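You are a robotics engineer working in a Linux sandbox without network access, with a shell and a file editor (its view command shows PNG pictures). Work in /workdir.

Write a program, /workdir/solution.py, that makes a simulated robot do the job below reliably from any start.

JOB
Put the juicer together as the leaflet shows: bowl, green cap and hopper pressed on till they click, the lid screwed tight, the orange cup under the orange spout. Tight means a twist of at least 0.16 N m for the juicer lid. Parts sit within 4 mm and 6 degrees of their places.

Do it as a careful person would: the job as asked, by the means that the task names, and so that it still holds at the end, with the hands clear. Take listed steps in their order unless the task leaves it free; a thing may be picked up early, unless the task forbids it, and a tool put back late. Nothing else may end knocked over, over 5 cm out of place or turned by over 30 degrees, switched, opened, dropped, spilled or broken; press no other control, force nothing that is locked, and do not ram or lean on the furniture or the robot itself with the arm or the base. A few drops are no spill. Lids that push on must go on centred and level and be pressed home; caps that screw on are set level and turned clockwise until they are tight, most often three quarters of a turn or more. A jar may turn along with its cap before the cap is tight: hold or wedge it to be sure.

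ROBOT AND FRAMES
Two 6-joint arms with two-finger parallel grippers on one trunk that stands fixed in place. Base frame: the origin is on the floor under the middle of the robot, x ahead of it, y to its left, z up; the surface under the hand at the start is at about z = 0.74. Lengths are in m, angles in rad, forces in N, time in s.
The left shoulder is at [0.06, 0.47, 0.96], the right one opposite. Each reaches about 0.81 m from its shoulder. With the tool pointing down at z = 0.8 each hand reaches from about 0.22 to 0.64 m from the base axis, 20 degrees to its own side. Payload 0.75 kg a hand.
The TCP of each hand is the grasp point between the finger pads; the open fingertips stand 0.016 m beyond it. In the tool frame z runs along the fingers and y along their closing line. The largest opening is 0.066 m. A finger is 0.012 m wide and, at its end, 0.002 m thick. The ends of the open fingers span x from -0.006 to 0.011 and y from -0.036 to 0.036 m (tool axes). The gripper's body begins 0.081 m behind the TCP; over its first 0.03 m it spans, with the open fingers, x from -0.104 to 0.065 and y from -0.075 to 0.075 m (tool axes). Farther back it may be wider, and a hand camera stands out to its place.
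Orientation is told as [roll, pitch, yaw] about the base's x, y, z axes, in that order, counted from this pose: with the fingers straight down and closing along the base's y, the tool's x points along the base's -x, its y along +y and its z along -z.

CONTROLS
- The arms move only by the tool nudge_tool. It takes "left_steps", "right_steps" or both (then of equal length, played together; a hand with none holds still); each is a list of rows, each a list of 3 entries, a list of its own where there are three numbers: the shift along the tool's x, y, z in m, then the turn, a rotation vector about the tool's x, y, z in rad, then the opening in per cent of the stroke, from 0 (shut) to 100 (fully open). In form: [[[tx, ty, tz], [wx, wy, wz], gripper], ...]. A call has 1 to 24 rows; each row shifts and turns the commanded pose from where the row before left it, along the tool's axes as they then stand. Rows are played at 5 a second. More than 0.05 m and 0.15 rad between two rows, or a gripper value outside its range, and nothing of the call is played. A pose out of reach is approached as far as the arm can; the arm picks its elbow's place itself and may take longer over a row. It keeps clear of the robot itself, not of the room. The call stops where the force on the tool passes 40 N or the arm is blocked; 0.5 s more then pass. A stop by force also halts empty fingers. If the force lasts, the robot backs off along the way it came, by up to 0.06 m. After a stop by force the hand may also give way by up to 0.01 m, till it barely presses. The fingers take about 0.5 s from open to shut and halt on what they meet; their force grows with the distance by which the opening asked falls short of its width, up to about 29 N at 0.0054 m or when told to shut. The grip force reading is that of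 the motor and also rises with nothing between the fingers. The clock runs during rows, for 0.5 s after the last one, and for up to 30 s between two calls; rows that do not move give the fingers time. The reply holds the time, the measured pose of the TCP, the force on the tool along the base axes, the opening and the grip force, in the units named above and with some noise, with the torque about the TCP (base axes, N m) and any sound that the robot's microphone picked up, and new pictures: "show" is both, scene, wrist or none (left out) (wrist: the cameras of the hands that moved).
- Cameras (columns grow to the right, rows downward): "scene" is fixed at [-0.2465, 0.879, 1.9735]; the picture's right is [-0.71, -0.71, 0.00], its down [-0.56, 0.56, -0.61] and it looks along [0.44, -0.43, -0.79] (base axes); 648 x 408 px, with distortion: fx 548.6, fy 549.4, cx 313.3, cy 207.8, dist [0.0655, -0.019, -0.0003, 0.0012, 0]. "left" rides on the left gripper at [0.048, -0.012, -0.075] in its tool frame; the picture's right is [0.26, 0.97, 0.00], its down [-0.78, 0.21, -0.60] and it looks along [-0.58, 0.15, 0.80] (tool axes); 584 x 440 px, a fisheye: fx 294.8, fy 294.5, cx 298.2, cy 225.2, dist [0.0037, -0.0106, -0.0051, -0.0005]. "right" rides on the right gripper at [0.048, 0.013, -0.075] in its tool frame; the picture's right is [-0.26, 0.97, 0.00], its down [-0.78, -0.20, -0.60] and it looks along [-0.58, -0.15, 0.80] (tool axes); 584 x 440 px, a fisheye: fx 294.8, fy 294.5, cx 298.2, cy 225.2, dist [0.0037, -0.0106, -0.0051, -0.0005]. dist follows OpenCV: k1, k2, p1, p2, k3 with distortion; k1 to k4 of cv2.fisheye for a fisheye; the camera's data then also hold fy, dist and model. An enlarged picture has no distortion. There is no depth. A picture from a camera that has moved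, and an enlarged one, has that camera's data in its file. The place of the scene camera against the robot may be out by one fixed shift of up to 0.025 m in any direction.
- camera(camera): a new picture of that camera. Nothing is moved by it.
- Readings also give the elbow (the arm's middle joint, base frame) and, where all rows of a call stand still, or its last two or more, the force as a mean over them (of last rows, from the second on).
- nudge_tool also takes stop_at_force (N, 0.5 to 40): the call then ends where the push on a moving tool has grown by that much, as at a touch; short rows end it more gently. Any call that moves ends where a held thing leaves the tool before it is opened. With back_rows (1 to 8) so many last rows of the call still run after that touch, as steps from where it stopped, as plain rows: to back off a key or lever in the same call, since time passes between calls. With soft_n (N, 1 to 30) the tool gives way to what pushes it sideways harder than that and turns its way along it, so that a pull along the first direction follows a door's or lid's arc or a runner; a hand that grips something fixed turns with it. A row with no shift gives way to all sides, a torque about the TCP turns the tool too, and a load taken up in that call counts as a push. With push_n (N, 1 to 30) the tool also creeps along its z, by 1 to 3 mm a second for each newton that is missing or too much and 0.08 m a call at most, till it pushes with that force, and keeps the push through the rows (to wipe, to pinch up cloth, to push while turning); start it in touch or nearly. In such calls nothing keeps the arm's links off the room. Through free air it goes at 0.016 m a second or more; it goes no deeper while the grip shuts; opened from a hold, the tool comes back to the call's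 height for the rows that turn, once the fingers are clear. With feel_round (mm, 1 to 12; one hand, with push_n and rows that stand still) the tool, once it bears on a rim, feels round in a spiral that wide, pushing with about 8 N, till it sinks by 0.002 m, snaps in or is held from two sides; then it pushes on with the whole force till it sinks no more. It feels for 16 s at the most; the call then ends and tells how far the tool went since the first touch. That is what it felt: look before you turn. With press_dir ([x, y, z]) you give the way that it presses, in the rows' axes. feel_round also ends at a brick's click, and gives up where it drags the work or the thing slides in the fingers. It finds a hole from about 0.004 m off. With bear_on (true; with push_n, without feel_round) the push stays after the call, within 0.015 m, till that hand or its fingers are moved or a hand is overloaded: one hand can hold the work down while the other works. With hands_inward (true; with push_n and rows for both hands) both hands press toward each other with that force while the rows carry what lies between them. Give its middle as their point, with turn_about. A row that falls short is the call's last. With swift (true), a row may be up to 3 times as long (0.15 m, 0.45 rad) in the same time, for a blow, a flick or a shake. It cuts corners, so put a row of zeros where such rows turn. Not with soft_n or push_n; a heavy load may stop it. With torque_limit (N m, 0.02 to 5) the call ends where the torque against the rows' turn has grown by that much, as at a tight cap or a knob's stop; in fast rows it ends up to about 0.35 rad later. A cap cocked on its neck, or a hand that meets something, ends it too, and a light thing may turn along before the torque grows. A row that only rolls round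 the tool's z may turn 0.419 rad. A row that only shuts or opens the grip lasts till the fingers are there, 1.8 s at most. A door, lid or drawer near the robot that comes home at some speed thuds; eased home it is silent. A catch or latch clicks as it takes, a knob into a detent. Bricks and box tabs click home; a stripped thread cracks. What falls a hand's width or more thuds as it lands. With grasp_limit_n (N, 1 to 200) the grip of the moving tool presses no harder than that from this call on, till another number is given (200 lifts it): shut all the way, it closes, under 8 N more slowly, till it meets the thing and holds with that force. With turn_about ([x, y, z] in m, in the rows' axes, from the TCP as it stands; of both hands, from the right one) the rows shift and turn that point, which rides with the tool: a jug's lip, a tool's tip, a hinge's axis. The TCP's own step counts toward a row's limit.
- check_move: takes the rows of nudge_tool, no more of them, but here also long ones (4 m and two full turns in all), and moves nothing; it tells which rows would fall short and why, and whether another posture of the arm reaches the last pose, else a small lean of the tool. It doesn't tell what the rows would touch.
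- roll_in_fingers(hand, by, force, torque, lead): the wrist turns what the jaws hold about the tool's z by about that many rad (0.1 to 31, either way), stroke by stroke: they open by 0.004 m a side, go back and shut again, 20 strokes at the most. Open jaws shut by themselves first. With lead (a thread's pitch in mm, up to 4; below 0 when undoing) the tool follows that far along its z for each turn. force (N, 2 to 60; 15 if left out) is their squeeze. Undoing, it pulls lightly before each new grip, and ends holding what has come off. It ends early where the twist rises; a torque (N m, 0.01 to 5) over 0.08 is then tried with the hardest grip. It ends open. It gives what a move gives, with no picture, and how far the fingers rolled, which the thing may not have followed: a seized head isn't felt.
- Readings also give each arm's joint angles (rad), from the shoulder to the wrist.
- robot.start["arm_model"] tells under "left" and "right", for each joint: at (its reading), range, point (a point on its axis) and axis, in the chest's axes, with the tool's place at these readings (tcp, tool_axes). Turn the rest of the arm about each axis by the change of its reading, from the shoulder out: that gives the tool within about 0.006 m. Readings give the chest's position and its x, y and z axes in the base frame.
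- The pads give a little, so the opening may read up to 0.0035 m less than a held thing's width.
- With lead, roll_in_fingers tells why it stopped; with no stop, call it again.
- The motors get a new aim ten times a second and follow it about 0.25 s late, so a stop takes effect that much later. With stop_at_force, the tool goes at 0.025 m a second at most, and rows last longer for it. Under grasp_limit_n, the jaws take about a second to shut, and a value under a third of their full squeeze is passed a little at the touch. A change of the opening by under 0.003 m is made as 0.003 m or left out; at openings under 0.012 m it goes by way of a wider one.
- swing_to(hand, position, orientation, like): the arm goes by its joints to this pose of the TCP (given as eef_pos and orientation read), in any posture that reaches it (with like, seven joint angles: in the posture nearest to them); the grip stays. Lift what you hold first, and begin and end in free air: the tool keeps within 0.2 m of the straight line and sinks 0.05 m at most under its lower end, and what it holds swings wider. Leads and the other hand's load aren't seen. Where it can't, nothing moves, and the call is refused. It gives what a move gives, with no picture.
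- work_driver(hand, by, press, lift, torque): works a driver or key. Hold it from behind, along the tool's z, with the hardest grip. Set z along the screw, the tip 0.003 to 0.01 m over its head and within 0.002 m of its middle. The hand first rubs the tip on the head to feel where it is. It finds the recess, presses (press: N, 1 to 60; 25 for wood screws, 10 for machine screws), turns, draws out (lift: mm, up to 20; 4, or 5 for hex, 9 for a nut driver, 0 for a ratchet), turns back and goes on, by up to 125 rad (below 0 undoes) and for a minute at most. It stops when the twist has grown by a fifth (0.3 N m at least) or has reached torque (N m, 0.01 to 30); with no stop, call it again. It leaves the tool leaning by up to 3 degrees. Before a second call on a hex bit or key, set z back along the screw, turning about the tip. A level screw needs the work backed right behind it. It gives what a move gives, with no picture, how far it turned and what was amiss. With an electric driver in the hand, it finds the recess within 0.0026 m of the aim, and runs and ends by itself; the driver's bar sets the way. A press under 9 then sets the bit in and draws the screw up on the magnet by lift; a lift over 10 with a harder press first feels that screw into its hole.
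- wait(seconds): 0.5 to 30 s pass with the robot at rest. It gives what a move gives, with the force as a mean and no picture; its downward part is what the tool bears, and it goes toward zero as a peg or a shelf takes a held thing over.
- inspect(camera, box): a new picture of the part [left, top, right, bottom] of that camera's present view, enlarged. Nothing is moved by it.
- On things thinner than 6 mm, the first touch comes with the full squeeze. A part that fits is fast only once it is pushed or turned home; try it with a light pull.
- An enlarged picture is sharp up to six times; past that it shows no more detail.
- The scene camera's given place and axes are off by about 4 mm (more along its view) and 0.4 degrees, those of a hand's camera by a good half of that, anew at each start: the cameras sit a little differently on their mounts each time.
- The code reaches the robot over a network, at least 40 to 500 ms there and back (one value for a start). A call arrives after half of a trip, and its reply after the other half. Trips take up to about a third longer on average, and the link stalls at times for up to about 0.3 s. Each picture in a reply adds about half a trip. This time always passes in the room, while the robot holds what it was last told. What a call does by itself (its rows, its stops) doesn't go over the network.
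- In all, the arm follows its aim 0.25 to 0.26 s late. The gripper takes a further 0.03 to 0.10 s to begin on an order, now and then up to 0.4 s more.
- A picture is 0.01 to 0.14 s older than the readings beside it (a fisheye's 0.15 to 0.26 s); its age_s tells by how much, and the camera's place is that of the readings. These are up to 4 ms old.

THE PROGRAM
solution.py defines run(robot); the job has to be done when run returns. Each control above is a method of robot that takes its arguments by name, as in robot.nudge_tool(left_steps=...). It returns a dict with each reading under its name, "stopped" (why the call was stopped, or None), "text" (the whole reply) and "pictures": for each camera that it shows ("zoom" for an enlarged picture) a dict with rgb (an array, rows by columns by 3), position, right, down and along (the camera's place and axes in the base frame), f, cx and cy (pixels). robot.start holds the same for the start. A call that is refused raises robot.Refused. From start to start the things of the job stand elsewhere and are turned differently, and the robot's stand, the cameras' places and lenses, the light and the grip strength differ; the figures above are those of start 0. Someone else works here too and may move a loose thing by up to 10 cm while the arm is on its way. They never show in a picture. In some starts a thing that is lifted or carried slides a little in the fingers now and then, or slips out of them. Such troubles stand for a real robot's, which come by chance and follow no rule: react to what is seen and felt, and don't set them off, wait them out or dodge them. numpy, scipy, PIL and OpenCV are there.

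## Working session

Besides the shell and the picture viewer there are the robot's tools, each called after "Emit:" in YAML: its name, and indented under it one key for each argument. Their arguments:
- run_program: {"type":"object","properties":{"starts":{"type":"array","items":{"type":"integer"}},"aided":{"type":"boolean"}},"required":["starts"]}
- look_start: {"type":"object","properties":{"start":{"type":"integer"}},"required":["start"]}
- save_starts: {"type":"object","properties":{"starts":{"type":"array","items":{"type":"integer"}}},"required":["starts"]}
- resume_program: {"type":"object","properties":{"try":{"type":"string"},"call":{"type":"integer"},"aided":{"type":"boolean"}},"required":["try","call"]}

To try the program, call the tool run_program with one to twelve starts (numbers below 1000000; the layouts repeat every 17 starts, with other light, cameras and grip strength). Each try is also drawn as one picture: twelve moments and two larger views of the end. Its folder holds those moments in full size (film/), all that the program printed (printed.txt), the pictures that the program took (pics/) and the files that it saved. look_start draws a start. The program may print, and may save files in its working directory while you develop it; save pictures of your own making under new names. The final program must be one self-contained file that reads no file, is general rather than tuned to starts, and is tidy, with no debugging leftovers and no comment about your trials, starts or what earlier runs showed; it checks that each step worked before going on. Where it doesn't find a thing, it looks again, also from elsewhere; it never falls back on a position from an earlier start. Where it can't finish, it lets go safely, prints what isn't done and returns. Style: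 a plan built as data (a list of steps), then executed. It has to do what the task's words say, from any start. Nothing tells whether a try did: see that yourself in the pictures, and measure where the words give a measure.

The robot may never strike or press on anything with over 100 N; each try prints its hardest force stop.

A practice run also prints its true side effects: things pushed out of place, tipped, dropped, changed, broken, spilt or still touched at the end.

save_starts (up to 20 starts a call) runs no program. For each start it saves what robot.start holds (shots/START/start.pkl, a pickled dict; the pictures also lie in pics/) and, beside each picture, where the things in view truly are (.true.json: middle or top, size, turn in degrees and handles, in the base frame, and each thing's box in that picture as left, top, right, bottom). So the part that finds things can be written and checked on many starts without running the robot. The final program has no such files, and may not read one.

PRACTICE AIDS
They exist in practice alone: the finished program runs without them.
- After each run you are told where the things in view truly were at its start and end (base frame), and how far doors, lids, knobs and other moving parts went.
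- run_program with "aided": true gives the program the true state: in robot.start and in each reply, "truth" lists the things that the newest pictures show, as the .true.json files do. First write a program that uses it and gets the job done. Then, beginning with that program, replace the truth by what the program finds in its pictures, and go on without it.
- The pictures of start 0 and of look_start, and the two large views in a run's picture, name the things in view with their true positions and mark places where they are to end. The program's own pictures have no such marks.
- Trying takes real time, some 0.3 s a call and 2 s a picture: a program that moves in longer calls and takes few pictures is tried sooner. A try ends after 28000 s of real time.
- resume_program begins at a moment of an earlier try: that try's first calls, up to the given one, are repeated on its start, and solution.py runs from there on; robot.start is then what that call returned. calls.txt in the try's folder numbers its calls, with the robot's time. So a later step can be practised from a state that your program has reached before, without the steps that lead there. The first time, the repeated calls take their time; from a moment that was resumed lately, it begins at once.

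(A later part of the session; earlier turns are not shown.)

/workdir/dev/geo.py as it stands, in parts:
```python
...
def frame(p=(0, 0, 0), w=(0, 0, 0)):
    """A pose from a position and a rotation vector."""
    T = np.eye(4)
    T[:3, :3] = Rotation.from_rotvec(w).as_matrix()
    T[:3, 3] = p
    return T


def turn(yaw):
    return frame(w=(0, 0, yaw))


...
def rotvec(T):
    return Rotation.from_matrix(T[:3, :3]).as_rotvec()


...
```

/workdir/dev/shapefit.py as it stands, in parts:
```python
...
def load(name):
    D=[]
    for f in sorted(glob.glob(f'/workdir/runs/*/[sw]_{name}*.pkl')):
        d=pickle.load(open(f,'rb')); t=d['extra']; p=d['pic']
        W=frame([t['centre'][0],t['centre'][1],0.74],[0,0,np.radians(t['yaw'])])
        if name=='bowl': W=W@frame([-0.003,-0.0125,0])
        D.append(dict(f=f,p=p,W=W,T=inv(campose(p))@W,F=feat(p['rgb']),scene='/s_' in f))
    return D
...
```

```bash
cd /workdir/dev; cat > kin.py <<'E'
from vis import *


# ---------------------------------------------------------------- kinematics

DOWN = frame(w=(0, np.pi, 0))


def read_pose(reply, hand):
    T = frame(reply[hand + "_eef_pos"])
    T[:3, :3] = Rotation.from_euler("xyz", reply[hand + "_orientation"]).as_matrix()
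    return T @ DOWN


class Linkage:
    """Waist, shoulder, elbow and a three-axis wrist; angles are counted alike on both arms."""

    def __init__(self, start, hand):
        model = start["arm_model"][hand]
        point, at = np.array(model["point"]), model["at"]
        self.shoulder = start["chest position"] + point[1]
        self.upper = np.linalg.norm(point[3] - point[1])
        self.fore = np.linalg.norm(point[5] - point[3])
        self.hand = np.linalg.norm(model["tcp"] - point[5])
        self.crank = np.arccos((point[3, 2] - point[1, 2]) / self.upper) - at[1]
        self.limits = np.delete(model["range"], 2, 0)

    def pose(self, q):
        T = frame(self.shoulder, (0, 0, q[0])) @ frame(w=(0, q[1], 0))
        T = T @ frame(self.upper * np.array([np.sin(self.crank), 0, np.cos(self.crank)]), (0, q[2], 0))
        return T @ frame((0, 0, self.fore), (0, 0, q[3])) @ frame(w=(0, q[4], 0)) @ frame((0, 0, self.hand), (0, 0, q[5]))

    def angles(self, T, slack=0.0):
        """The joint angles for a tool pose, or None if it isn't within reach by the slack (m)."""
        x, y, z = T[:3, 3] - self.hand * T[:3, 2] - self.shoulder
        span = np.sqrt(x * x + y * y + z * z)
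        if not 0.12 < span < self.upper + self.fore - slack:
            return None
        line = np.arctan2(np.hypot(x, y), z)
        up, fore = (np.arccos((a * a + span * span - b * b) / (2 * a * span))
                    for a, b in ((self.upper, self.fore), (self.fore, self.upper)))
        waist, shoulder = np.arctan2(y, x), line - up - self.crank
        R = (turn(waist) @ frame(w=(0, line + fore, 0)))[:3, :3].T @ T[:3, :3]
        return np.array([waist, shoulder, line + fore - shoulder, np.arctan2(R[1, 2], R[0, 2]),
                         np.arccos(np.clip(R[2, 2], -1, 1)), np.arctan2(R[2, 1], -R[2, 0])])
E
cat > fric.py <<'E'
from kin import *
import pickle
st0=pickle.load(open('../shots/4/start.pkl','rb')); K=Linkage(st0,'left'); print(K.upper,K.fore,K.hand,K.crank)
for h in('left','right'):
    k=Linkage(st0,h); T=read_pose(st0,h); print(k.angles(T).round(3),st0[h+'_joint angles'],np.abs(k.pose(k.angles(T))-T).max())
sg=np.array([-1,1,1,-1,1,-1])
import numpy as np
np.set_printoptions(linewidth=200,suppress=True)
for st in(4,21,12):
    d=pickle.load(open(f'err_{st}.pkl','rb'))['out']; prev=None; rows=[]
    for o in d:
        T=frame(o['cmd'][0]); T[:3,:3]=o['cmd'][1]; qc=K.angles(T); qm=K.angles(o['T']); qr=np.delete(o['q'],2)*sg
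        if prev is not None: rows.append(np.r_[(qc-prev[0]),(qm-qc),(qm-prev[1])]*1000)
        prev=(qc,qm)
    rows=np.array(rows)
    if st==4: print(rows[:30,:12].round(0).astype(int))
    for j in range(6):
        up=rows[:,12+j]>3; dn=rows[:,12+j]<-3
        print(st,j,'up %.1f +- %.1f   down %.1f +- %.1f'%(rows[up,6+j].mean(),rows[up,6+j].std(),rows[dn,6+j].mean(),rows[dn,6+j].std()))
E
python3 fric.py
```

```text
0.30580258337692307 0.30002328242988074 0.19971394543196025 0.19591961948489237
[-8.680e-01  7.700e-02  1.354e+00  1.000e-03  1.722e+00 -8.660e-01] [0.867, 0.079, 0.0, 1.353, 0.0, 1.723, 0.866] 3.1094918306884267e-16
[ 0.927  0.389  1.273 -0.003  1.492  0.927] [0.927, 0.389, 0.0, 1.272, -0.002, 1.492, 0.927] 5.551115123125783e-16
[[  -14    18   -33    24    40   -11     7    10     4   -12     1    10]
 [   20   -14    24   -60   -20    65     0    25   -12    -4     9     3]
 [  -25    -4    15     8     8   -26     4    25   -12   -10     3     5]
 [   -9    23   -37    18    21    -2     4     2     7    -8    -3     8]
 [    6   -10    15   -22   -13    17     0    12    -8    -5     5     0]
 [  -59   115  -181   158   151  -439     6    -9     9   -13    -1     6]
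 [  -24   -16    13    46    -8   -63     4     8    -6   -11     5     8]
 [   12    22   -34   -15    38   -23     1   -10    11    -5    -5    15]
 [   64    41   -72   -29    22    56     5    -7     7    -9    -2    12]
 [  -10   -31    39    21   -26     0     9    24    -4   -15     1    11]
 [    0     0   -12   -13    15     7     8    23     9    -5   -10     8]
 [  -98   230  -298    21   286  1525     6    -4     1    -8     0     3]
 [  -16   -32    42    19   -11   -54     5    29   -16    -8     5    12]
 [    2    20   -36   -16    52     1     2     7     2    -2    -4     3]
 [   -3   -13    65   -30   -51   -13     3    22   -11     0     6     6]
 [    6    39   -83   -17    69    16     2   -10    10    -4    -5     6]
 [   -5   -13    13    11    -9    21     7     4    -6   -10     6     3]
 [  -77  -227   347   160  -352  -194     6    29   -11   -11     4    12]
 [   -3   -12     5   -13   -16   -16     6    27    -8    -5     7    15]
 [   -5   -13    22     4    -8   -12     3    26    -7    -5     1     5]
 [  -11    46  -123     4   103   -21     5   -11    13    -9   -11    10]
 [   22    -9    11   -27   -24    38     0    -2     1    -2    -2     6]
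 [    1   -27    43    -6   -44    -9     2    24    -3    -7     1    10]
 [   78   155  -178   -57   172  -413    -2    -7     7    -2    -3     4]
 [   38     6   -25   -53    21    38     0   -11    15    -4    -9     3]
 [   -2    -2     0     9    -3    35     3    -8     9   -12    -2     5]
 [  -18     6   -52    -6    46     0     4    -5     4    -5     3     4]
 [   -5    -5    28     7   -22    18     4     2   -11    -9     8     1]
 [    1   -23    37    -8   -22   -35     3    25   -11    -8     6     8]
 [    4  -131   232    62  -200 -1449     5    28    -8   -14     2    16]]
4 0 up 0.9 +- 2.2   down 5.6 +- 1.5
4 1 up -7.3 +- 2.2   down 29.4 +- 3.8
4 2 up -10.1 +- 3.3   down 7.5 +- 3.5
4 3 up -10.7 +- 2.4   down -5.1 +- 2.6
4 4 up -3.6 +- 3.7   down 4.6 +- 3.2
4 5 up 4.7 +- 2.7   down 10.1 +- 4.0
21 0 up 2.3 +- 2.0   down 6.7 +- 1.5
21 1 up -9.4 +- 2.5   down 27.8 +- 3.6
21 2 up -8.5 +- 4.2   down 10.1 +- 5.1
21 3 up -12.5 +- 2.3   down -7.3 +- 2.6
21 4 up -5.7 +- 3.9   down 3.9 +- 4.0
21 5 up 5.6 +- 2.9   down 11.8 +- 3.0
12 0 up 2.7 +- 1.5   down 6.8 +- 1.7
12 1 up -8.8 +- 3.3   down 24.8 +- 2.8
12 2 up -4.2 +- 4.9   down 7.5 +- 4.8
12 3 up -13.7 +- 2.7   down -9.3 +- 2.7
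12 4 up -4.7 +- 3.7   down 2.4 +- 4.7
12 5 up 6.2 +- 3.2   down 12.6 +- 2.6
```

```bash
cd /workdir/dev; cat > arm.py <<'E'
from kin import *


def between(a, b, step=0.03, swing=0.09):
    """Poses along the straight way from a (left out) to b."""
    w = rotvec(inv(a) @ b)
    n = max(1, int(np.ceil(max(np.linalg.norm(b[:3, 3] - a[:3, 3]) / step, np.linalg.norm(w) / swing))))
    return [frame((b[:3, 3] - a[:3, 3]) * s) @ a @ frame(w=w * s) for s in np.arange(1, n + 1) / n]


def raised(T, height):
    return frame(UP * height) @ T


class Arm:
    """One arm: where its tool truly is, and moves that allow for the friction in its joints."""

    def __init__(self, robot, hand):
        self.robot, self.hand = robot, hand
        self.linkage = Linkage(robot.start, hand)
        self.reply = robot.start
        self.opening = 100
        self.band = np.array([0.002, 0.015, 0.007, 0.0022, 0.0035, 0.0026])
        self.lead = np.zeros(6)
        self.heading = np.zeros(6)
        self.shift, self.skew = np.zeros(3), np.eye(3)
        self.log = []

    @property
    def angles(self):
        mirror = -1 if self.hand == "left" else 1
        read = np.delete(self.reply[self.hand + "_joint angles"], 2) * [mirror, 1, 1, mirror, 1, mirror]
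        exact = self.linkage.angles(read_pose(self.reply, self.hand))
        return exact if exact is not None and np.abs(exact - read).max() < 0.02 else read

    @property
    def pose(self):
        T = read_pose(self.reply, self.hand)
        T[:3, :3] = self.skew @ T[:3, :3]
        return frame(self.shift) @ T

    @property
    def width(self):
        return self.reply[self.hand + "_gripper_width"]

    def solve(self, T, slack=0.0):
        """The joint readings at which the tool truly has the pose T."""
        T = frame(-self.shift) @ T
        T[:3, :3] = self.skew.T @ T[:3, :3]
        return self.linkage.angles(T, slack)

    def play(self, path, rest=1, **options):
        """Runs through a list of joint readings, each command leading by the joint's friction."""
        for first in range(0, max(len(path), 1), 20):
            start = at = self.angles
            aim, heading = start + self.lead, self.heading
            last, rows = self.linkage.pose(aim), []
            for q in path[first:first + 20]:
                moves = np.abs(q - at) > 0.0009
                heading = np.where(moves, np.sign(q - at), heading)
                aim, at = np.where(moves, q + heading * self.band, aim), np.where(moves, q, at)
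                T = self.linkage.pose(aim)
                step = inv(last) @ T
                rows.append([step[:3, 3].tolist(), rotvec(step).tolist(), self.opening])
                last = T
            rows += [[[0, 0, 0], [0, 0, 0], self.opening]] * (rest if first + 20 >= len(path) else 0)
            self.reply = self.robot.nudge_tool(**{self.hand + "_steps": rows}, **options)
            now = self.angles
            went = (np.abs(now - start) > 0.002) & (np.abs(aim - now) > 0.3 * self.band) | (np.abs(at - start) > 0.1)
            self.log.append(dict(start=start, at=at, aim=aim, now=now, heading=heading, old=self.heading, lead=self.lead, went=went))
            self.lead = np.where(went, heading * self.band, np.clip(aim - now, -2 * self.band, 2 * self.band))
            self.heading = heading
            if self.reply["stopped"]:
                break
        return self.reply

    def swing(self, goal):
        q = self.angles
        n = int(np.ceil(max(np.abs(goal - q).sum() / 0.11, 1)))
        return self.play([q + (goal - q) * s for s in np.arange(1, n + 1) / n])

    def line(self, T, **options):
        return self.play([self.solve(P) for P in between(self.pose, T)], **options)
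E
cd ..; cat > solution.py <<'E'
import sys; sys.path.insert(0,'/workdir/dev')
from arm import *
import pickle
def run(robot):
    L,R=Arm(robot,'left'),Arm(robot,'right'); out=[]
    def survey():
        pics=[robot.inspect(camera='scene',box=[0,0,648,408])['pictures']['zoom']]
        out.append(dict(pics=pics,q={a.hand:a.angles for a in(L,R)}))
    for k,az in enumerate((-1.5,1.5)):
        for A,s in((L,1),(R,-1)):
            A.line(raised(A.pose,max(0,1.08-A.pose[2,3])))
            T=frame(A.linkage.shoulder*[1,1,0]+[0,0,1.1],(0,0,az*s))@frame((0.25,0,0))@DOWN
            A.swing(A.solve(T))
        survey()
    pickle.dump(dict(out=out,start={k:v for k,v in robot.start.items()}),open('survey.pkl','wb'))
    rng=np.random.default_rng(int(robot.start['left_eef_pos'][0]*1e4))
    for k in range(3):
        d=rng.uniform(0.3,0.55); az=rng.uniform(-0.9,0.2)
        T=frame(L.linkage.shoulder*[1,1,0]+[0,0,rng.uniform(0.93,0.98)],(0,0,az))@frame((d,0,0),(0,0,rng.uniform(-1,1)))@DOWN
        L.swing(L.solve(raised(T,0.03))); 
        for j in range(3):
            T2=frame(rng.normal(0,0.004,3))@T; es=[]
            for i in range(3):
                L.line(T2); es.append(np.round((L.pose[:3,3]-T2[:3,3])*1000,1).tolist())
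            if 0: print(round(d,2),es)
            L.log[-1]['es']=es
    pickle.dump(L.log,open('fr.pkl','wb'))
E
```

```text
(no output)
```

Emit:
run_program:
  starts: [17,18,19,20,22,23,24,25,26,27,28,29]
  aided: true

```text
start 17: the program ran to its end; ended at 75 s after 46 calls; force stops 0; side effects: none; picture: runs/008_start17/film.png
truly, at the start (base frame, m): juicer base middle [0.459, 0.206, 0.802], turned -2.0 degrees; juice cup middle [0.324, 0.031, 0.779], turned 159.0 degrees; pulp cup middle [0.317, -0.076, 0.779], turned -30.0 degrees; wiper frame middle [0.658, 0.704, 0.775], turned -154.0 degrees; juicer strainer middle [0.559, -0.015, 0.782], turned -88.0 degrees; juicer auger middle [0.449, 0.015, 0.787], turned -95.0 degrees; food pusher middle [0.343, -0.195, 0.786], turned -55.0 degrees; juicer bowl middle [0.375, 0.602, 0.77], turned -76.0 degrees; drip stop cap middle [0.458, -0.198, 0.751], turned -151.0 degrees; juicer lid middle [0.598, 0.482, 0.792], turned 166.0 degrees; juicer hopper middle [0.58, -0.209, 0.758], turned -85.0 degrees
truly, at the end (base frame, m): juicer base middle [0.459, 0.206, 0.802], turned -2.0 degrees; juice cup middle [0.324, 0.031, 0.779], turned 159.0 degrees; pulp cup middle [0.317, -0.076, 0.779], turned -30.0 degrees; wiper frame middle [0.658, 0.704, 0.775], turned -154.0 degrees; juicer strainer middle [0.559, -0.015, 0.782], turned -88.0 degrees; juicer auger middle [0.449, 0.015, 0.787], turned -95.0 degrees; food pusher middle [0.343, -0.195, 0.786], turned -55.0 degrees; juicer bowl middle [0.375, 0.602, 0.77], turned -76.0 degrees; drip stop cap middle [0.458, -0.198, 0.751], turned -151.0 degrees; juicer lid middle [0.598, 0.482, 0.792], turned 166.0 degrees; juicer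 hopper middle [0.58, -0.209, 0.758], turned -85.0 degrees; juicer leaflet middle [0.77, 0.172, 0.873], turned -85.0 degrees

start 18: the program ran to its end; ended at 82 s after 47 calls; force stops 0; side effects: none; picture: runs/008_start18/film.png
truly, at the start (base frame, m): juicer base middle [0.468, 0.276, 0.802], turned 177.0 degrees; juice cup middle [0.359, -0.018, 0.779], turned 17.0 degrees; pulp cup middle [0.433, -0.268, 0.779], turned 125.0 degrees; wiper frame middle [0.652, 0.679, 0.775], turned 0.0 degrees; juicer strainer middle [0.578, 0.072, 0.782], turned 118.0 degrees; juicer auger middle [0.315, -0.114, 0.787], turned -127.0 degrees; food pusher middle [0.444, 0.028, 0.786], turned 16.0 degrees; juicer bowl middle [0.397, 0.642, 0.77], turned -87.0 degrees; drip stop cap middle [0.457, -0.084, 0.751], turned 49.0 degrees; juicer lid middle [0.576, 0.492, 0.792], turned -19.0 degrees; juicer hopper middle [0.614, -0.13, 0.758], turned 23.0 degrees
truly, at the end (base frame, m): juicer base middle [0.468, 0.276, 0.802], turned 177.0 degrees; juice cup middle [0.359, -0.018, 0.779], turned 17.0 degrees; pulp cup middle [0.433, -0.268, 0.779], turned 125.0 degrees; wiper frame middle [0.652, 0.679, 0.775], turned 0.0 degrees; juicer strainer middle [0.578, 0.072, 0.782], turned 118.0 degrees; juicer auger middle [0.315, -0.114, 0.787], turned -127.0 degrees; food pusher middle [0.444, 0.028, 0.786], turned 16.0 degrees; juicer bowl middle [0.397, 0.642, 0.77], turned -87.0 degrees; drip stop cap middle [0.457, -0.084, 0.751], turned 49.0 degrees; juicer lid middle [0.576, 0.492, 0.792], turned -19.0 degrees; juicer hopper middle [0.614, -0.13, 0.758], turned 23.0 degrees

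start 19: the program ran to its end; ended at 73 s after 45 calls; force stops 0; side effects: none; picture: runs/008_start19/film.png
truly, at the start (base frame, m): juicer base middle [0.397, 0.1, 0.802], turned -90.0 degrees; juice cup middle [0.241, -0.283, 0.779], turned 111.0 degrees; pulp cup middle [0.367, -0.377, 0.779], turned 58.0 degrees; wiper frame middle [0.543, 0.502, 0.775], turned -5.0 degrees; juicer strainer middle [0.364, -0.256, 0.782], turned -95.0 degrees; juicer auger middle [0.253, -0.415, 0.787], turned -158.0 degrees; food pusher middle [0.245, 0.027, 0.786], turned -33.0 degrees; juicer bowl middle [0.28, 0.401, 0.77], turned -74.0 degrees; drip stop cap middle [0.271, 0.176, 0.751], turned 21.0 degrees; juicer lid middle [0.472, 0.345, 0.792], turned -176.0 degrees; juicer hopper middle [0.522, -0.228, 0.758], turned -106.0 degrees; juicer leaflet middle [0.706, 0.141, 0.873], turned -96.0 degrees
truly, at the end (base frame, m): juicer base middle [0.397, 0.1, 0.802], turned -90.0 degrees; juice cup middle [0.241, -0.283, 0.779], turned 111.0 degrees; pulp cup middle [0.367, -0.377, 0.779], turned 58.0 degrees; wiper frame middle [0.543, 0.502, 0.775], turned -5.0 degrees; juicer strainer middle [0.364, -0.256, 0.782], turned -95.0 degrees; juicer auger middle [0.253, -0.415, 0.787], turned -158.0 degrees; food pusher middle [0.245, 0.027, 0.786], turned -33.0 degrees; juicer bowl middle [0.28, 0.401, 0.77], turned -74.0 degrees; drip stop cap middle [0.271, 0.176, 0.751], turned 21.0 degrees; juicer lid middle [0.472, 0.345, 0.792], turned -176.0 degrees; juicer hopper middle [0.522, -0.228, 0.758], turned -106.0 degrees; juicer leaflet middle [0.706, 0.141, 0.873], turned -96.0 degrees

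start 20: the program crashed; ended at 5 s after 2 calls; force stops 0; side effects: none; picture: runs/008_start20/film.png
truly, at the start (base frame, m): juicer base middle [0.346, 0.349, 0.802], turned -4.0 degrees; juice cup middle [0.363, -0.088, 0.779], turned 126.0 degrees; pulp cup middle [0.238, -0.048, 0.779], turned 116.0 degrees; wiper frame middle [0.433, 0.764, 0.775], turned 45.0 degrees; juicer strainer middle [0.409, 0.091, 0.782], turned 107.0 degrees; juicer auger middle [0.282, 0.175, 0.787], turned -178.0 degrees; food pusher middle [0.383, 0.203, 0.786], turned 29.0 degrees; juicer bowl middle [0.255, 0.634, 0.77], turned 94.0 degrees; drip stop cap middle [0.452, 0.201, 0.751], turned -76.0 degrees; juicer lid middle [0.496, 0.551, 0.792], turned 107.0 degrees; juicer hopper middle [0.567, -0.096, 0.758], turned -133.0 degrees
truly, at the end (base frame, m): juicer base middle [0.346, 0.349, 0.802], turned -4.0 degrees; juice cup middle [0.363, -0.088, 0.779], turned 126.0 degrees; pulp cup middle [0.238, -0.048, 0.779], turned 116.0 degrees; wiper frame middle [0.433, 0.764, 0.775], turned 45.0 degrees; juicer strainer middle [0.409, 0.091, 0.782], turned 107.0 degrees; juicer auger middle [0.282, 0.175, 0.787], turned -178.0 degrees; food pusher middle [0.383, 0.203, 0.786], turned 29.0 degrees; juicer bowl middle [0.255, 0.634, 0.77], turned 94.0 degrees; drip stop cap middle [0.452, 0.201, 0.751], turned -76.0 degrees; juicer lid middle [0.496, 0.551, 0.792], turned 107.0 degrees; juicer hopper middle [0.567, -0.096, 0.758], turned -133.0 degrees
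Traceback (most recent call last):
  File "solution.py", line 11, in run
    A.line(raised(A.pose,max(0,1.08-A.pose[2,3])))
    ~~~~~~^^^^^^^^^^^^^^^^^^^^^^^^^^^^^^^^^^^^^^^^
  File "/workdir/dev/arm.py", line 83, in line
    return self.play([self.solve(P) for P in between(self.pose, T)], **options)
           ~~~~~~~~~^^^^^^^^^^^^^^^^^^^^^^^^^^^^^^^^^^^^^^^^^^^^^^^^^^^^^^^^^^^
  File "/workdir/dev/arm.py", line 59, in play
    moves = np.abs(q - at) > 0.0009
                   ~~^~~~
TypeError: unsupported operand type(s) for -: 'NoneType' and 'float'

start 22: the program ran to its end; ended at 82 s after 46 calls; force stops 0; side effects: none; picture: runs/008_start22/film.png
truly, at the start (base frame, m): juicer base middle [0.478, 0.297, 0.802], turned -92.0 degrees; juice cup middle [0.327, 0.181, 0.779], turned 43.0 degrees; pulp cup middle [0.464, -0.247, 0.779], turned 115.0 degrees; wiper frame middle [0.629, 0.726, 0.775], turned -92.0 degrees; juicer strainer middle [0.574, 0.053, 0.782], turned 15.0 degrees; juicer auger middle [0.463, 0.032, 0.787], turned -167.0 degrees; food pusher middle [0.41, -0.117, 0.786], turned 107.0 degrees; juicer bowl middle [0.432, 0.707, 0.77], turned 89.0 degrees; drip stop cap middle [0.343, 0.431, 0.751], turned 91.0 degrees; juicer lid middle [0.63, 0.561, 0.792], turned 99.0 degrees; juicer hopper middle [0.663, -0.136, 0.758], turned 137.0 degrees
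truly, at the end (base frame, m): juicer base middle [0.478, 0.297, 0.802], turned -92.0 degrees; juice cup middle [0.327, 0.181, 0.779], turned 43.0 degrees; pulp cup middle [0.464, -0.247, 0.779], turned 115.0 degrees; wiper frame middle [0.629, 0.726, 0.775], turned -92.0 degrees; juicer strainer middle [0.574, 0.053, 0.782], turned 15.0 degrees; juicer auger middle [0.463, 0.032, 0.787], turned -167.0 degrees; food pusher middle [0.41, -0.117, 0.786], turned 107.0 degrees; juicer bowl middle [0.432, 0.707, 0.77], turned 89.0 degrees; drip stop cap middle [0.343, 0.431, 0.751], turned 91.0 degrees; juicer lid middle [0.63, 0.561, 0.792], turned 99.0 degrees; juicer hopper middle [0.663, -0.136, 0.758], turned 137.0 degrees

start 23: the program ran to its end; ended at 78 s after 45 calls; force stops 0; side effects: none; picture: runs/008_start23/film.png
truly, at the start (base frame, m): juicer base middle [0.395, 0.204, 0.802], turned 174.0 degrees; juice cup middle [0.27, -0.086, 0.779], turned 43.0 degrees; pulp cup middle [0.313, -0.241, 0.779], turned -165.0 degrees; wiper frame middle [0.626, 0.701, 0.775], turned 9.0 degrees; juicer strainer middle [0.514, 0.022, 0.782], turned -32.0 degrees; juicer auger middle [0.317, 0.05, 0.787], turned -81.0 degrees; food pusher middle [0.368, -0.105, 0.786], turned -79.0 degrees; juicer bowl middle [0.314, 0.582, 0.77], turned -82.0 degrees; drip stop cap middle [0.452, -0.089, 0.751], turned 68.0 degrees; juicer lid middle [0.568, 0.52, 0.792], turned -121.0 degrees; juicer hopper middle [0.533, -0.192, 0.758], turned -145.0 degrees
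truly, at the end (base frame, m): juicer base middle [0.395, 0.204, 0.802], turned 174.0 degrees; juice cup middle [0.27, -0.086, 0.779], turned 43.0 degrees; pulp cup middle [0.313, -0.241, 0.779], turned -165.0 degrees; wiper frame middle [0.626, 0.701, 0.775], turned 9.0 degrees; juicer strainer middle [0.514, 0.022, 0.782], turned -32.0 degrees; juicer auger middle [0.317, 0.05, 0.787], turned -81.0 degrees; food pusher middle [0.368, -0.105, 0.786], turned -79.0 degrees; juicer bowl middle [0.314, 0.582, 0.77], turned -82.0 degrees; drip stop cap middle [0.452, -0.089, 0.751], turned 68.0 degrees; juicer lid middle [0.568, 0.52, 0.792], turned -121.0 degrees; juicer hopper middle [0.533, -0.192, 0.758], turned -145.0 degrees

start 24: the program ran to its end; ended at 80 s after 46 calls; force stops 0; side effects: none; picture: runs/008_start24/film.png
truly, at the start (base frame, m): juicer base middle [0.447, 0.2, 0.802], turned -90.0 degrees; juice cup middle [0.308, -0.043, 0.779], turned -32.0 degrees; pulp cup middle [0.314, -0.181, 0.779], turned 107.0 degrees; wiper frame middle [0.669, 0.512, 0.775], turned -91.0 degrees; juicer strainer middle [0.446, -0.098, 0.782], turned -179.0 degrees; juicer auger middle [0.577, 0.115, 0.787], turned 82.0 degrees; food pusher middle [0.32, 0.15, 0.786], turned -113.0 degrees; juicer bowl middle [0.284, 0.493, 0.77], turned -90.0 degrees; drip stop cap middle [0.389, -0.003, 0.751], turned -92.0 degrees; juicer lid middle [0.494, 0.449, 0.792], turned -87.0 degrees; juicer hopper middle [0.453, -0.314, 0.758], turned 1.0 degrees
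truly, at the end (base frame, m): juicer base middle [0.447, 0.2, 0.802], turned -90.0 degrees; juice cup middle [0.308, -0.043, 0.779], turned -32.0 degrees; pulp cup middle [0.314, -0.181, 0.779], turned 107.0 degrees; wiper frame middle [0.669, 0.512, 0.775], turned -91.0 degrees; juicer strainer middle [0.446, -0.098, 0.782], turned -179.0 degrees; juicer auger middle [0.577, 0.115, 0.787], turned 82.0 degrees; food pusher middle [0.32, 0.15, 0.786], turned -113.0 degrees; juicer bowl middle [0.284, 0.493, 0.77], turned -90.0 degrees; drip stop cap middle [0.389, -0.003, 0.751], turned -92.0 degrees; juicer lid middle [0.494, 0.449, 0.792], turned -87.0 degrees; juicer hopper middle [0.453, -0.314, 0.758], turned 1.0 degrees; juicer leaflet middle [0.736, 0.161, 0.873], turned -92.0 degrees

start 25: the program ran to its end; ended at 82 s after 46 calls; force stops 0; side effects: none; picture: runs/008_start25/film.png
truly, at the start (base frame, m): juicer base middle [0.501, 0.302, 0.802], turned -87.0 degrees; juice cup middle [0.251, 0.063, 0.779], turned -79.0 degrees; pulp cup middle [0.272, -0.089, 0.779], turned 153.0 degrees; wiper frame middle [0.431, 0.851, 0.775], turned -163.0 degrees; juicer strainer middle [0.306, 0.198, 0.782], turned -65.0 degrees; juicer auger middle [0.49, -0.174, 0.787], turned 53.0 degrees; food pusher middle [0.355, 0.014, 0.786], turned 65.0 degrees; juicer bowl middle [0.304, 0.637, 0.77], turned -93.0 degrees; drip stop cap middle [0.646, 0.101, 0.751], turned 43.0 degrees; juicer lid middle [0.549, 0.597, 0.792], turned 96.0 degrees; juicer hopper middle [0.589, -0.043, 0.758], turned -58.0 degrees
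truly, at the end (base frame, m): juicer base middle [0.501, 0.302, 0.802], turned -87.0 degrees; juice cup middle [0.251, 0.063, 0.779], turned -79.0 degrees; pulp cup middle [0.272, -0.089, 0.779], turned 153.0 degrees; wiper frame middle [0.431, 0.851, 0.775], turned -163.0 degrees; juicer strainer middle [0.306, 0.198, 0.782], turned -65.0 degrees; juicer auger middle [0.49, -0.174, 0.787], turned 53.0 degrees; food pusher middle [0.355, 0.014, 0.786], turned 65.0 degrees; juicer bowl middle [0.304, 0.637, 0.77], turned -93.0 degrees; drip stop cap middle [0.646, 0.101, 0.751], turned 43.0 degrees; juicer lid middle [0.549, 0.597, 0.792], turned 96.0 degrees; juicer hopper middle [0.589, -0.043, 0.758], turned -58.0 degrees; juicer leaflet middle [0.741, 0.356, 0.873], turned -92.0 degrees
truly, parts that move: white bake box lid flap turns from 90 (shut) to 0 (open) degrees: 0 at the start, 0 to 0 on the way, 0 at the end; white bake box left lid wing turns from 90 (shut) to 0 (open) degrees: 0 at the start, 0 to 0 on the way, 0 at the end

start 26: the program ran to its end; ended at 71 s after 45 calls; force stops 0; side effects: none; picture: runs/008_start26/film.png
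truly, at the start (base frame, m): juicer base middle [0.482, 0.207, 0.802], turned -88.0 degrees; juice cup middle [0.429, -0.141, 0.779], turned -24.0 degrees; pulp cup middle [0.318, -0.237, 0.779], turned 12.0 degrees; wiper frame middle [0.655, 0.616, 0.775], turned -83.0 degrees; juicer strainer middle [0.597, -0.077, 0.782], turned 6.0 degrees; juicer auger middle [0.396, -0.028, 0.787], turned 140.0 degrees; food pusher middle [0.499, -0.044, 0.786], turned -80.0 degrees; juicer bowl middle [0.363, 0.567, 0.77], turned -86.0 degrees; drip stop cap middle [0.318, 0.058, 0.751], turned -9.0 degrees; juicer lid middle [0.547, 0.459, 0.792], turned -98.0 degrees; juicer hopper middle [0.636, -0.238, 0.758], turned -165.0 degrees
truly, at the end (base frame, m): juicer base middle [0.482, 0.207, 0.802], turned -88.0 degrees; juice cup middle [0.429, -0.141, 0.779], turned -24.0 degrees; pulp cup middle [0.318, -0.237, 0.779], turned 12.0 degrees; wiper frame middle [0.655, 0.616, 0.775], turned -83.0 degrees; juicer strainer middle [0.597, -0.077, 0.782], turned 6.0 degrees; juicer auger middle [0.396, -0.028, 0.787], turned 140.0 degrees; food pusher middle [0.499, -0.044, 0.786], turned -80.0 degrees; juicer bowl middle [0.363, 0.567, 0.77], turned -86.0 degrees; drip stop cap middle [0.318, 0.058, 0.751], turned -9.0 degrees; juicer lid middle [0.547, 0.459, 0.792], turned -98.0 degrees; juicer hopper middle [0.636, -0.238, 0.758], turned -165.0 degrees

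start 27: the program ran to its end; ended at 78 s after 46 calls; force stops 0; side effects: none; picture: runs/008_start27/film.png
truly, at the start (base frame, m): juicer base middle [0.449, 0.167, 0.802], turned -106.0 degrees; juice cup middle [0.467, -0.102, 0.779], turned 90.0 degrees; pulp cup middle [0.32, -0.331, 0.779], turned 162.0 degrees; wiper frame middle [0.497, 0.714, 0.775], turned 44.0 degrees; juicer strainer middle [0.619, -0.13, 0.782], turned -174.0 degrees; juicer auger middle [0.29, -0.116, 0.787], turned 95.0 degrees; food pusher middle [0.278, 0.141, 0.786], turned 173.0 degrees; juicer bowl middle [0.303, 0.503, 0.77], turned -89.0 degrees; drip stop cap middle [0.41, -0.228, 0.751], turned 170.0 degrees; juicer lid middle [0.484, 0.429, 0.792], turned 170.0 degrees; juicer hopper middle [0.542, -0.304, 0.758], turned 2.0 degrees
truly, at the end (base frame, m): juicer base middle [0.449, 0.167, 0.802], turned -106.0 degrees; juice cup middle [0.467, -0.102, 0.779], turned 90.0 degrees; pulp cup middle [0.32, -0.331, 0.779], turned 162.0 degrees; wiper frame middle [0.497, 0.714, 0.775], turned 44.0 degrees; juicer strainer middle [0.619, -0.13, 0.782], turned -174.0 degrees; juicer auger middle [0.29, -0.116, 0.787], turned 95.0 degrees; food pusher middle [0.278, 0.141, 0.786], turned 173.0 degrees; juicer bowl middle [0.303, 0.503, 0.77], turned -89.0 degrees; drip stop cap middle [0.41, -0.228, 0.751], turned 170.0 degrees; juicer lid middle [0.484, 0.429, 0.792], turned 170.0 degrees; juicer hopper middle [0.542, -0.304, 0.758], turned 2.0 degrees

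start 28: the program ran to its end; ended at 94 s after 46 calls; force stops 0; side effects: none; picture: runs/008_start28/film.png
truly, at the start (base frame, m): juicer base middle [0.473, 0.311, 0.802], turned 44.0 degrees; juice cup middle [0.361, -0.032, 0.779], turned 73.0 degrees; pulp cup middle [0.436, -0.137, 0.779], turned 107.0 degrees; wiper frame middle [0.639, 0.751, 0.775], turned -168.0 degrees; juicer strainer middle [0.562, 0.018, 0.782], turned -90.0 degrees; juicer auger middle [0.437, 0.095, 0.787], turned 90.0 degrees; food pusher middle [0.322, 0.07, 0.786], turned 102.0 degrees; juicer bowl middle [0.384, 0.664, 0.77], turned -98.0 degrees; drip stop cap middle [0.301, -0.127, 0.751], turned 164.0 degrees; juicer lid middle [0.565, 0.576, 0.792], turned -89.0 degrees; juicer hopper middle [0.616, -0.16, 0.758], turned -115.0 degrees
truly, at the end (base frame, m): juicer base middle [0.473, 0.311, 0.802], turned 44.0 degrees; juice cup middle [0.361, -0.032, 0.779], turned 73.0 degrees; pulp cup middle [0.436, -0.137, 0.779], turned 107.0 degrees; wiper frame middle [0.639, 0.751, 0.775], turned -168.0 degrees; juicer strainer middle [0.562, 0.018, 0.782], turned -90.0 degrees; juicer auger middle [0.437, 0.095, 0.787], turned 90.0 degrees; food pusher middle [0.322, 0.07, 0.786], turned 102.0 degrees; juicer bowl middle [0.384, 0.664, 0.77], turned -98.0 degrees; drip stop cap middle [0.301, -0.127, 0.751], turned 164.0 degrees; juicer lid middle [0.565, 0.576, 0.792], turned -89.0 degrees; juicer hopper middle [0.616, -0.16, 0.758], turned -115.0 degrees; juicer leaflet middle [0.767, 0.276, 0.873], turned -94.0 degrees

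start 29: the program ran to its end; ended at 77 s after 45 calls; force stops 0; side effects: none; picture: runs/008_start29/film.png
truly, at the start (base frame, m): juicer base middle [0.451, 0.24, 0.802], turned 2.0 degrees; juice cup middle [0.408, -0.161, 0.779], turned 107.0 degrees; pulp cup middle [0.317, -0.189, 0.779], turned 169.0 degrees; wiper frame middle [0.609, 0.639, 0.775], turned -116.0 degrees; juicer strainer middle [0.519, 0.012, 0.782], turned -142.0 degrees; juicer auger middle [0.556, -0.111, 0.787], turned -16.0 degrees; food pusher middle [0.448, -0.379, 0.786], turned -166.0 degrees; juicer bowl middle [0.356, 0.503, 0.77], turned -87.0 degrees; drip stop cap middle [0.447, -0.09, 0.751], turned -39.0 degrees; juicer lid middle [0.538, 0.474, 0.792], turned -180.0 degrees; juicer hopper middle [0.609, -0.229, 0.758], turned 112.0 degrees
truly, at the end (base frame, m): juicer base middle [0.451, 0.24, 0.802], turned 2.0 degrees; juice cup middle [0.408, -0.161, 0.779], turned 107.0 degrees; pulp cup middle [0.317, -0.189, 0.779], turned 169.0 degrees; wiper frame middle [0.609, 0.639, 0.775], turned -116.0 degrees; juicer strainer middle [0.519, 0.012, 0.782], turned -142.0 degrees; juicer auger middle [0.556, -0.111, 0.787], turned -16.0 degrees; food pusher middle [0.448, -0.379, 0.786], turned -166.0 degrees; juicer bowl middle [0.356, 0.503, 0.77], turned -87.0 degrees; drip stop cap middle [0.447, -0.09, 0.751], turned -39.0 degrees; juicer lid middle [0.538, 0.474, 0.792], turned -180.0 degrees; juicer hopper middle [0.609, -0.229, 0.758], turned 112.0 degrees
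```

```bash
cd /workdir; ls; ls dev runs | head -80; wc -l dev/*.py; cat solution.py
```

```text
dev
mm.py
mont.py
pics
runs
shots
solution.py
start0
v
dev:
__pycache__
arm.py
armerr.py
dl.py
err_12.pkl
err_21.pkl
err_4.pkl
fit_auger.pkl
fit_base.pkl
fit_bowl.pkl
fit_cap.pkl
fit_frame.pkl
fit_hopper.pkl
fit_juice.pkl
fit_lid.pkl
fit_pulp.pkl
fit_pusher.pkl
fit_strainer.pkl
fmask.py
fric.py
geo.py
kin.py
parts.py
rzmap.py
shapefit.py
shapes0.py
side.py
vis.py

runs:
002_start1
003_start11
004_start11
005_start10
005_start12
005_start7
006_start12
006_start4
007_start12
007_start21
007_start4
008_start17
008_start18
008_start19
008_start20
008_start22
008_start23
008_start24
008_start25
008_start26
008_start27
008_start28
008_start29
   83 dev/arm.py
   23 dev/armerr.py
   56 dev/dl.py
   13 dev/fmask.py
   19 dev/fric.py
  194 dev/geo.py
   45 dev/kin.py
   45 dev/parts.py
   21 dev/rzmap.py
  110 dev/shapefit.py
   41 dev/shapes0.py
   15 dev/side.py
  166 dev/vis.py
  831 total
import sys; sys.path.insert(0,'/workdir/dev')
from arm import *
import pickle
def run(robot):
    L,R=Arm(robot,'left'),Arm(robot,'right'); out=[]
    def survey():
        pics=[robot.inspect(camera='scene',box=[0,0,648,408])['pictures']['zoom']]
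        out.append(dict(pics=pics,q={a.hand:a.angles for a in(L,R)}))
    for k,az in enumerate((-1.5,1.5)):
        for A,s in((L,1),(R,-1)):
            A.line(raised(A.pose,max(0,1.08-A.pose[2,3])))
            T=frame(A.linkage.shoulder*[1,1,0]+[0,0,1.1],(0,0,az*s))@frame((0.25,0,0))@DOWN
            A.swing(A.solve(T))
        survey()
    pickle.dump(dict(out=out,start={k:v for k,v in robot.start.items()}),open('survey.pkl','wb'))
    rng=np.random.default_rng(int(robot.start['left_eef_pos'][0]*1e4))
    for k in range(3):
        d=rng.uniform(0.3,0.55); az=rng.uniform(-0.9,0.2)
        T=frame(L.linkage.shoulder*[1,1,0]+[0,0,rng.uniform(0.93,0.98)],(0,0,az))@frame((d,0,0),(0,0,rng.uniform(-1,1)))@DOWN
        L.swing(L.solve(raised(T,0.03))); 
        for j in range(3):
            T2=frame(rng.normal(0,0.004,3))@T; es=[]
            for i in range(3):
                L.line(T2); es.append(np.round((L.pose[:3,3]-T2[:3,3])*1000,1).tolist())
            if 0: print(round(d,2),es)
            L.log[-1]['es']=es
    pickle.dump(L.log,open('fr.pkl','wb'))
```

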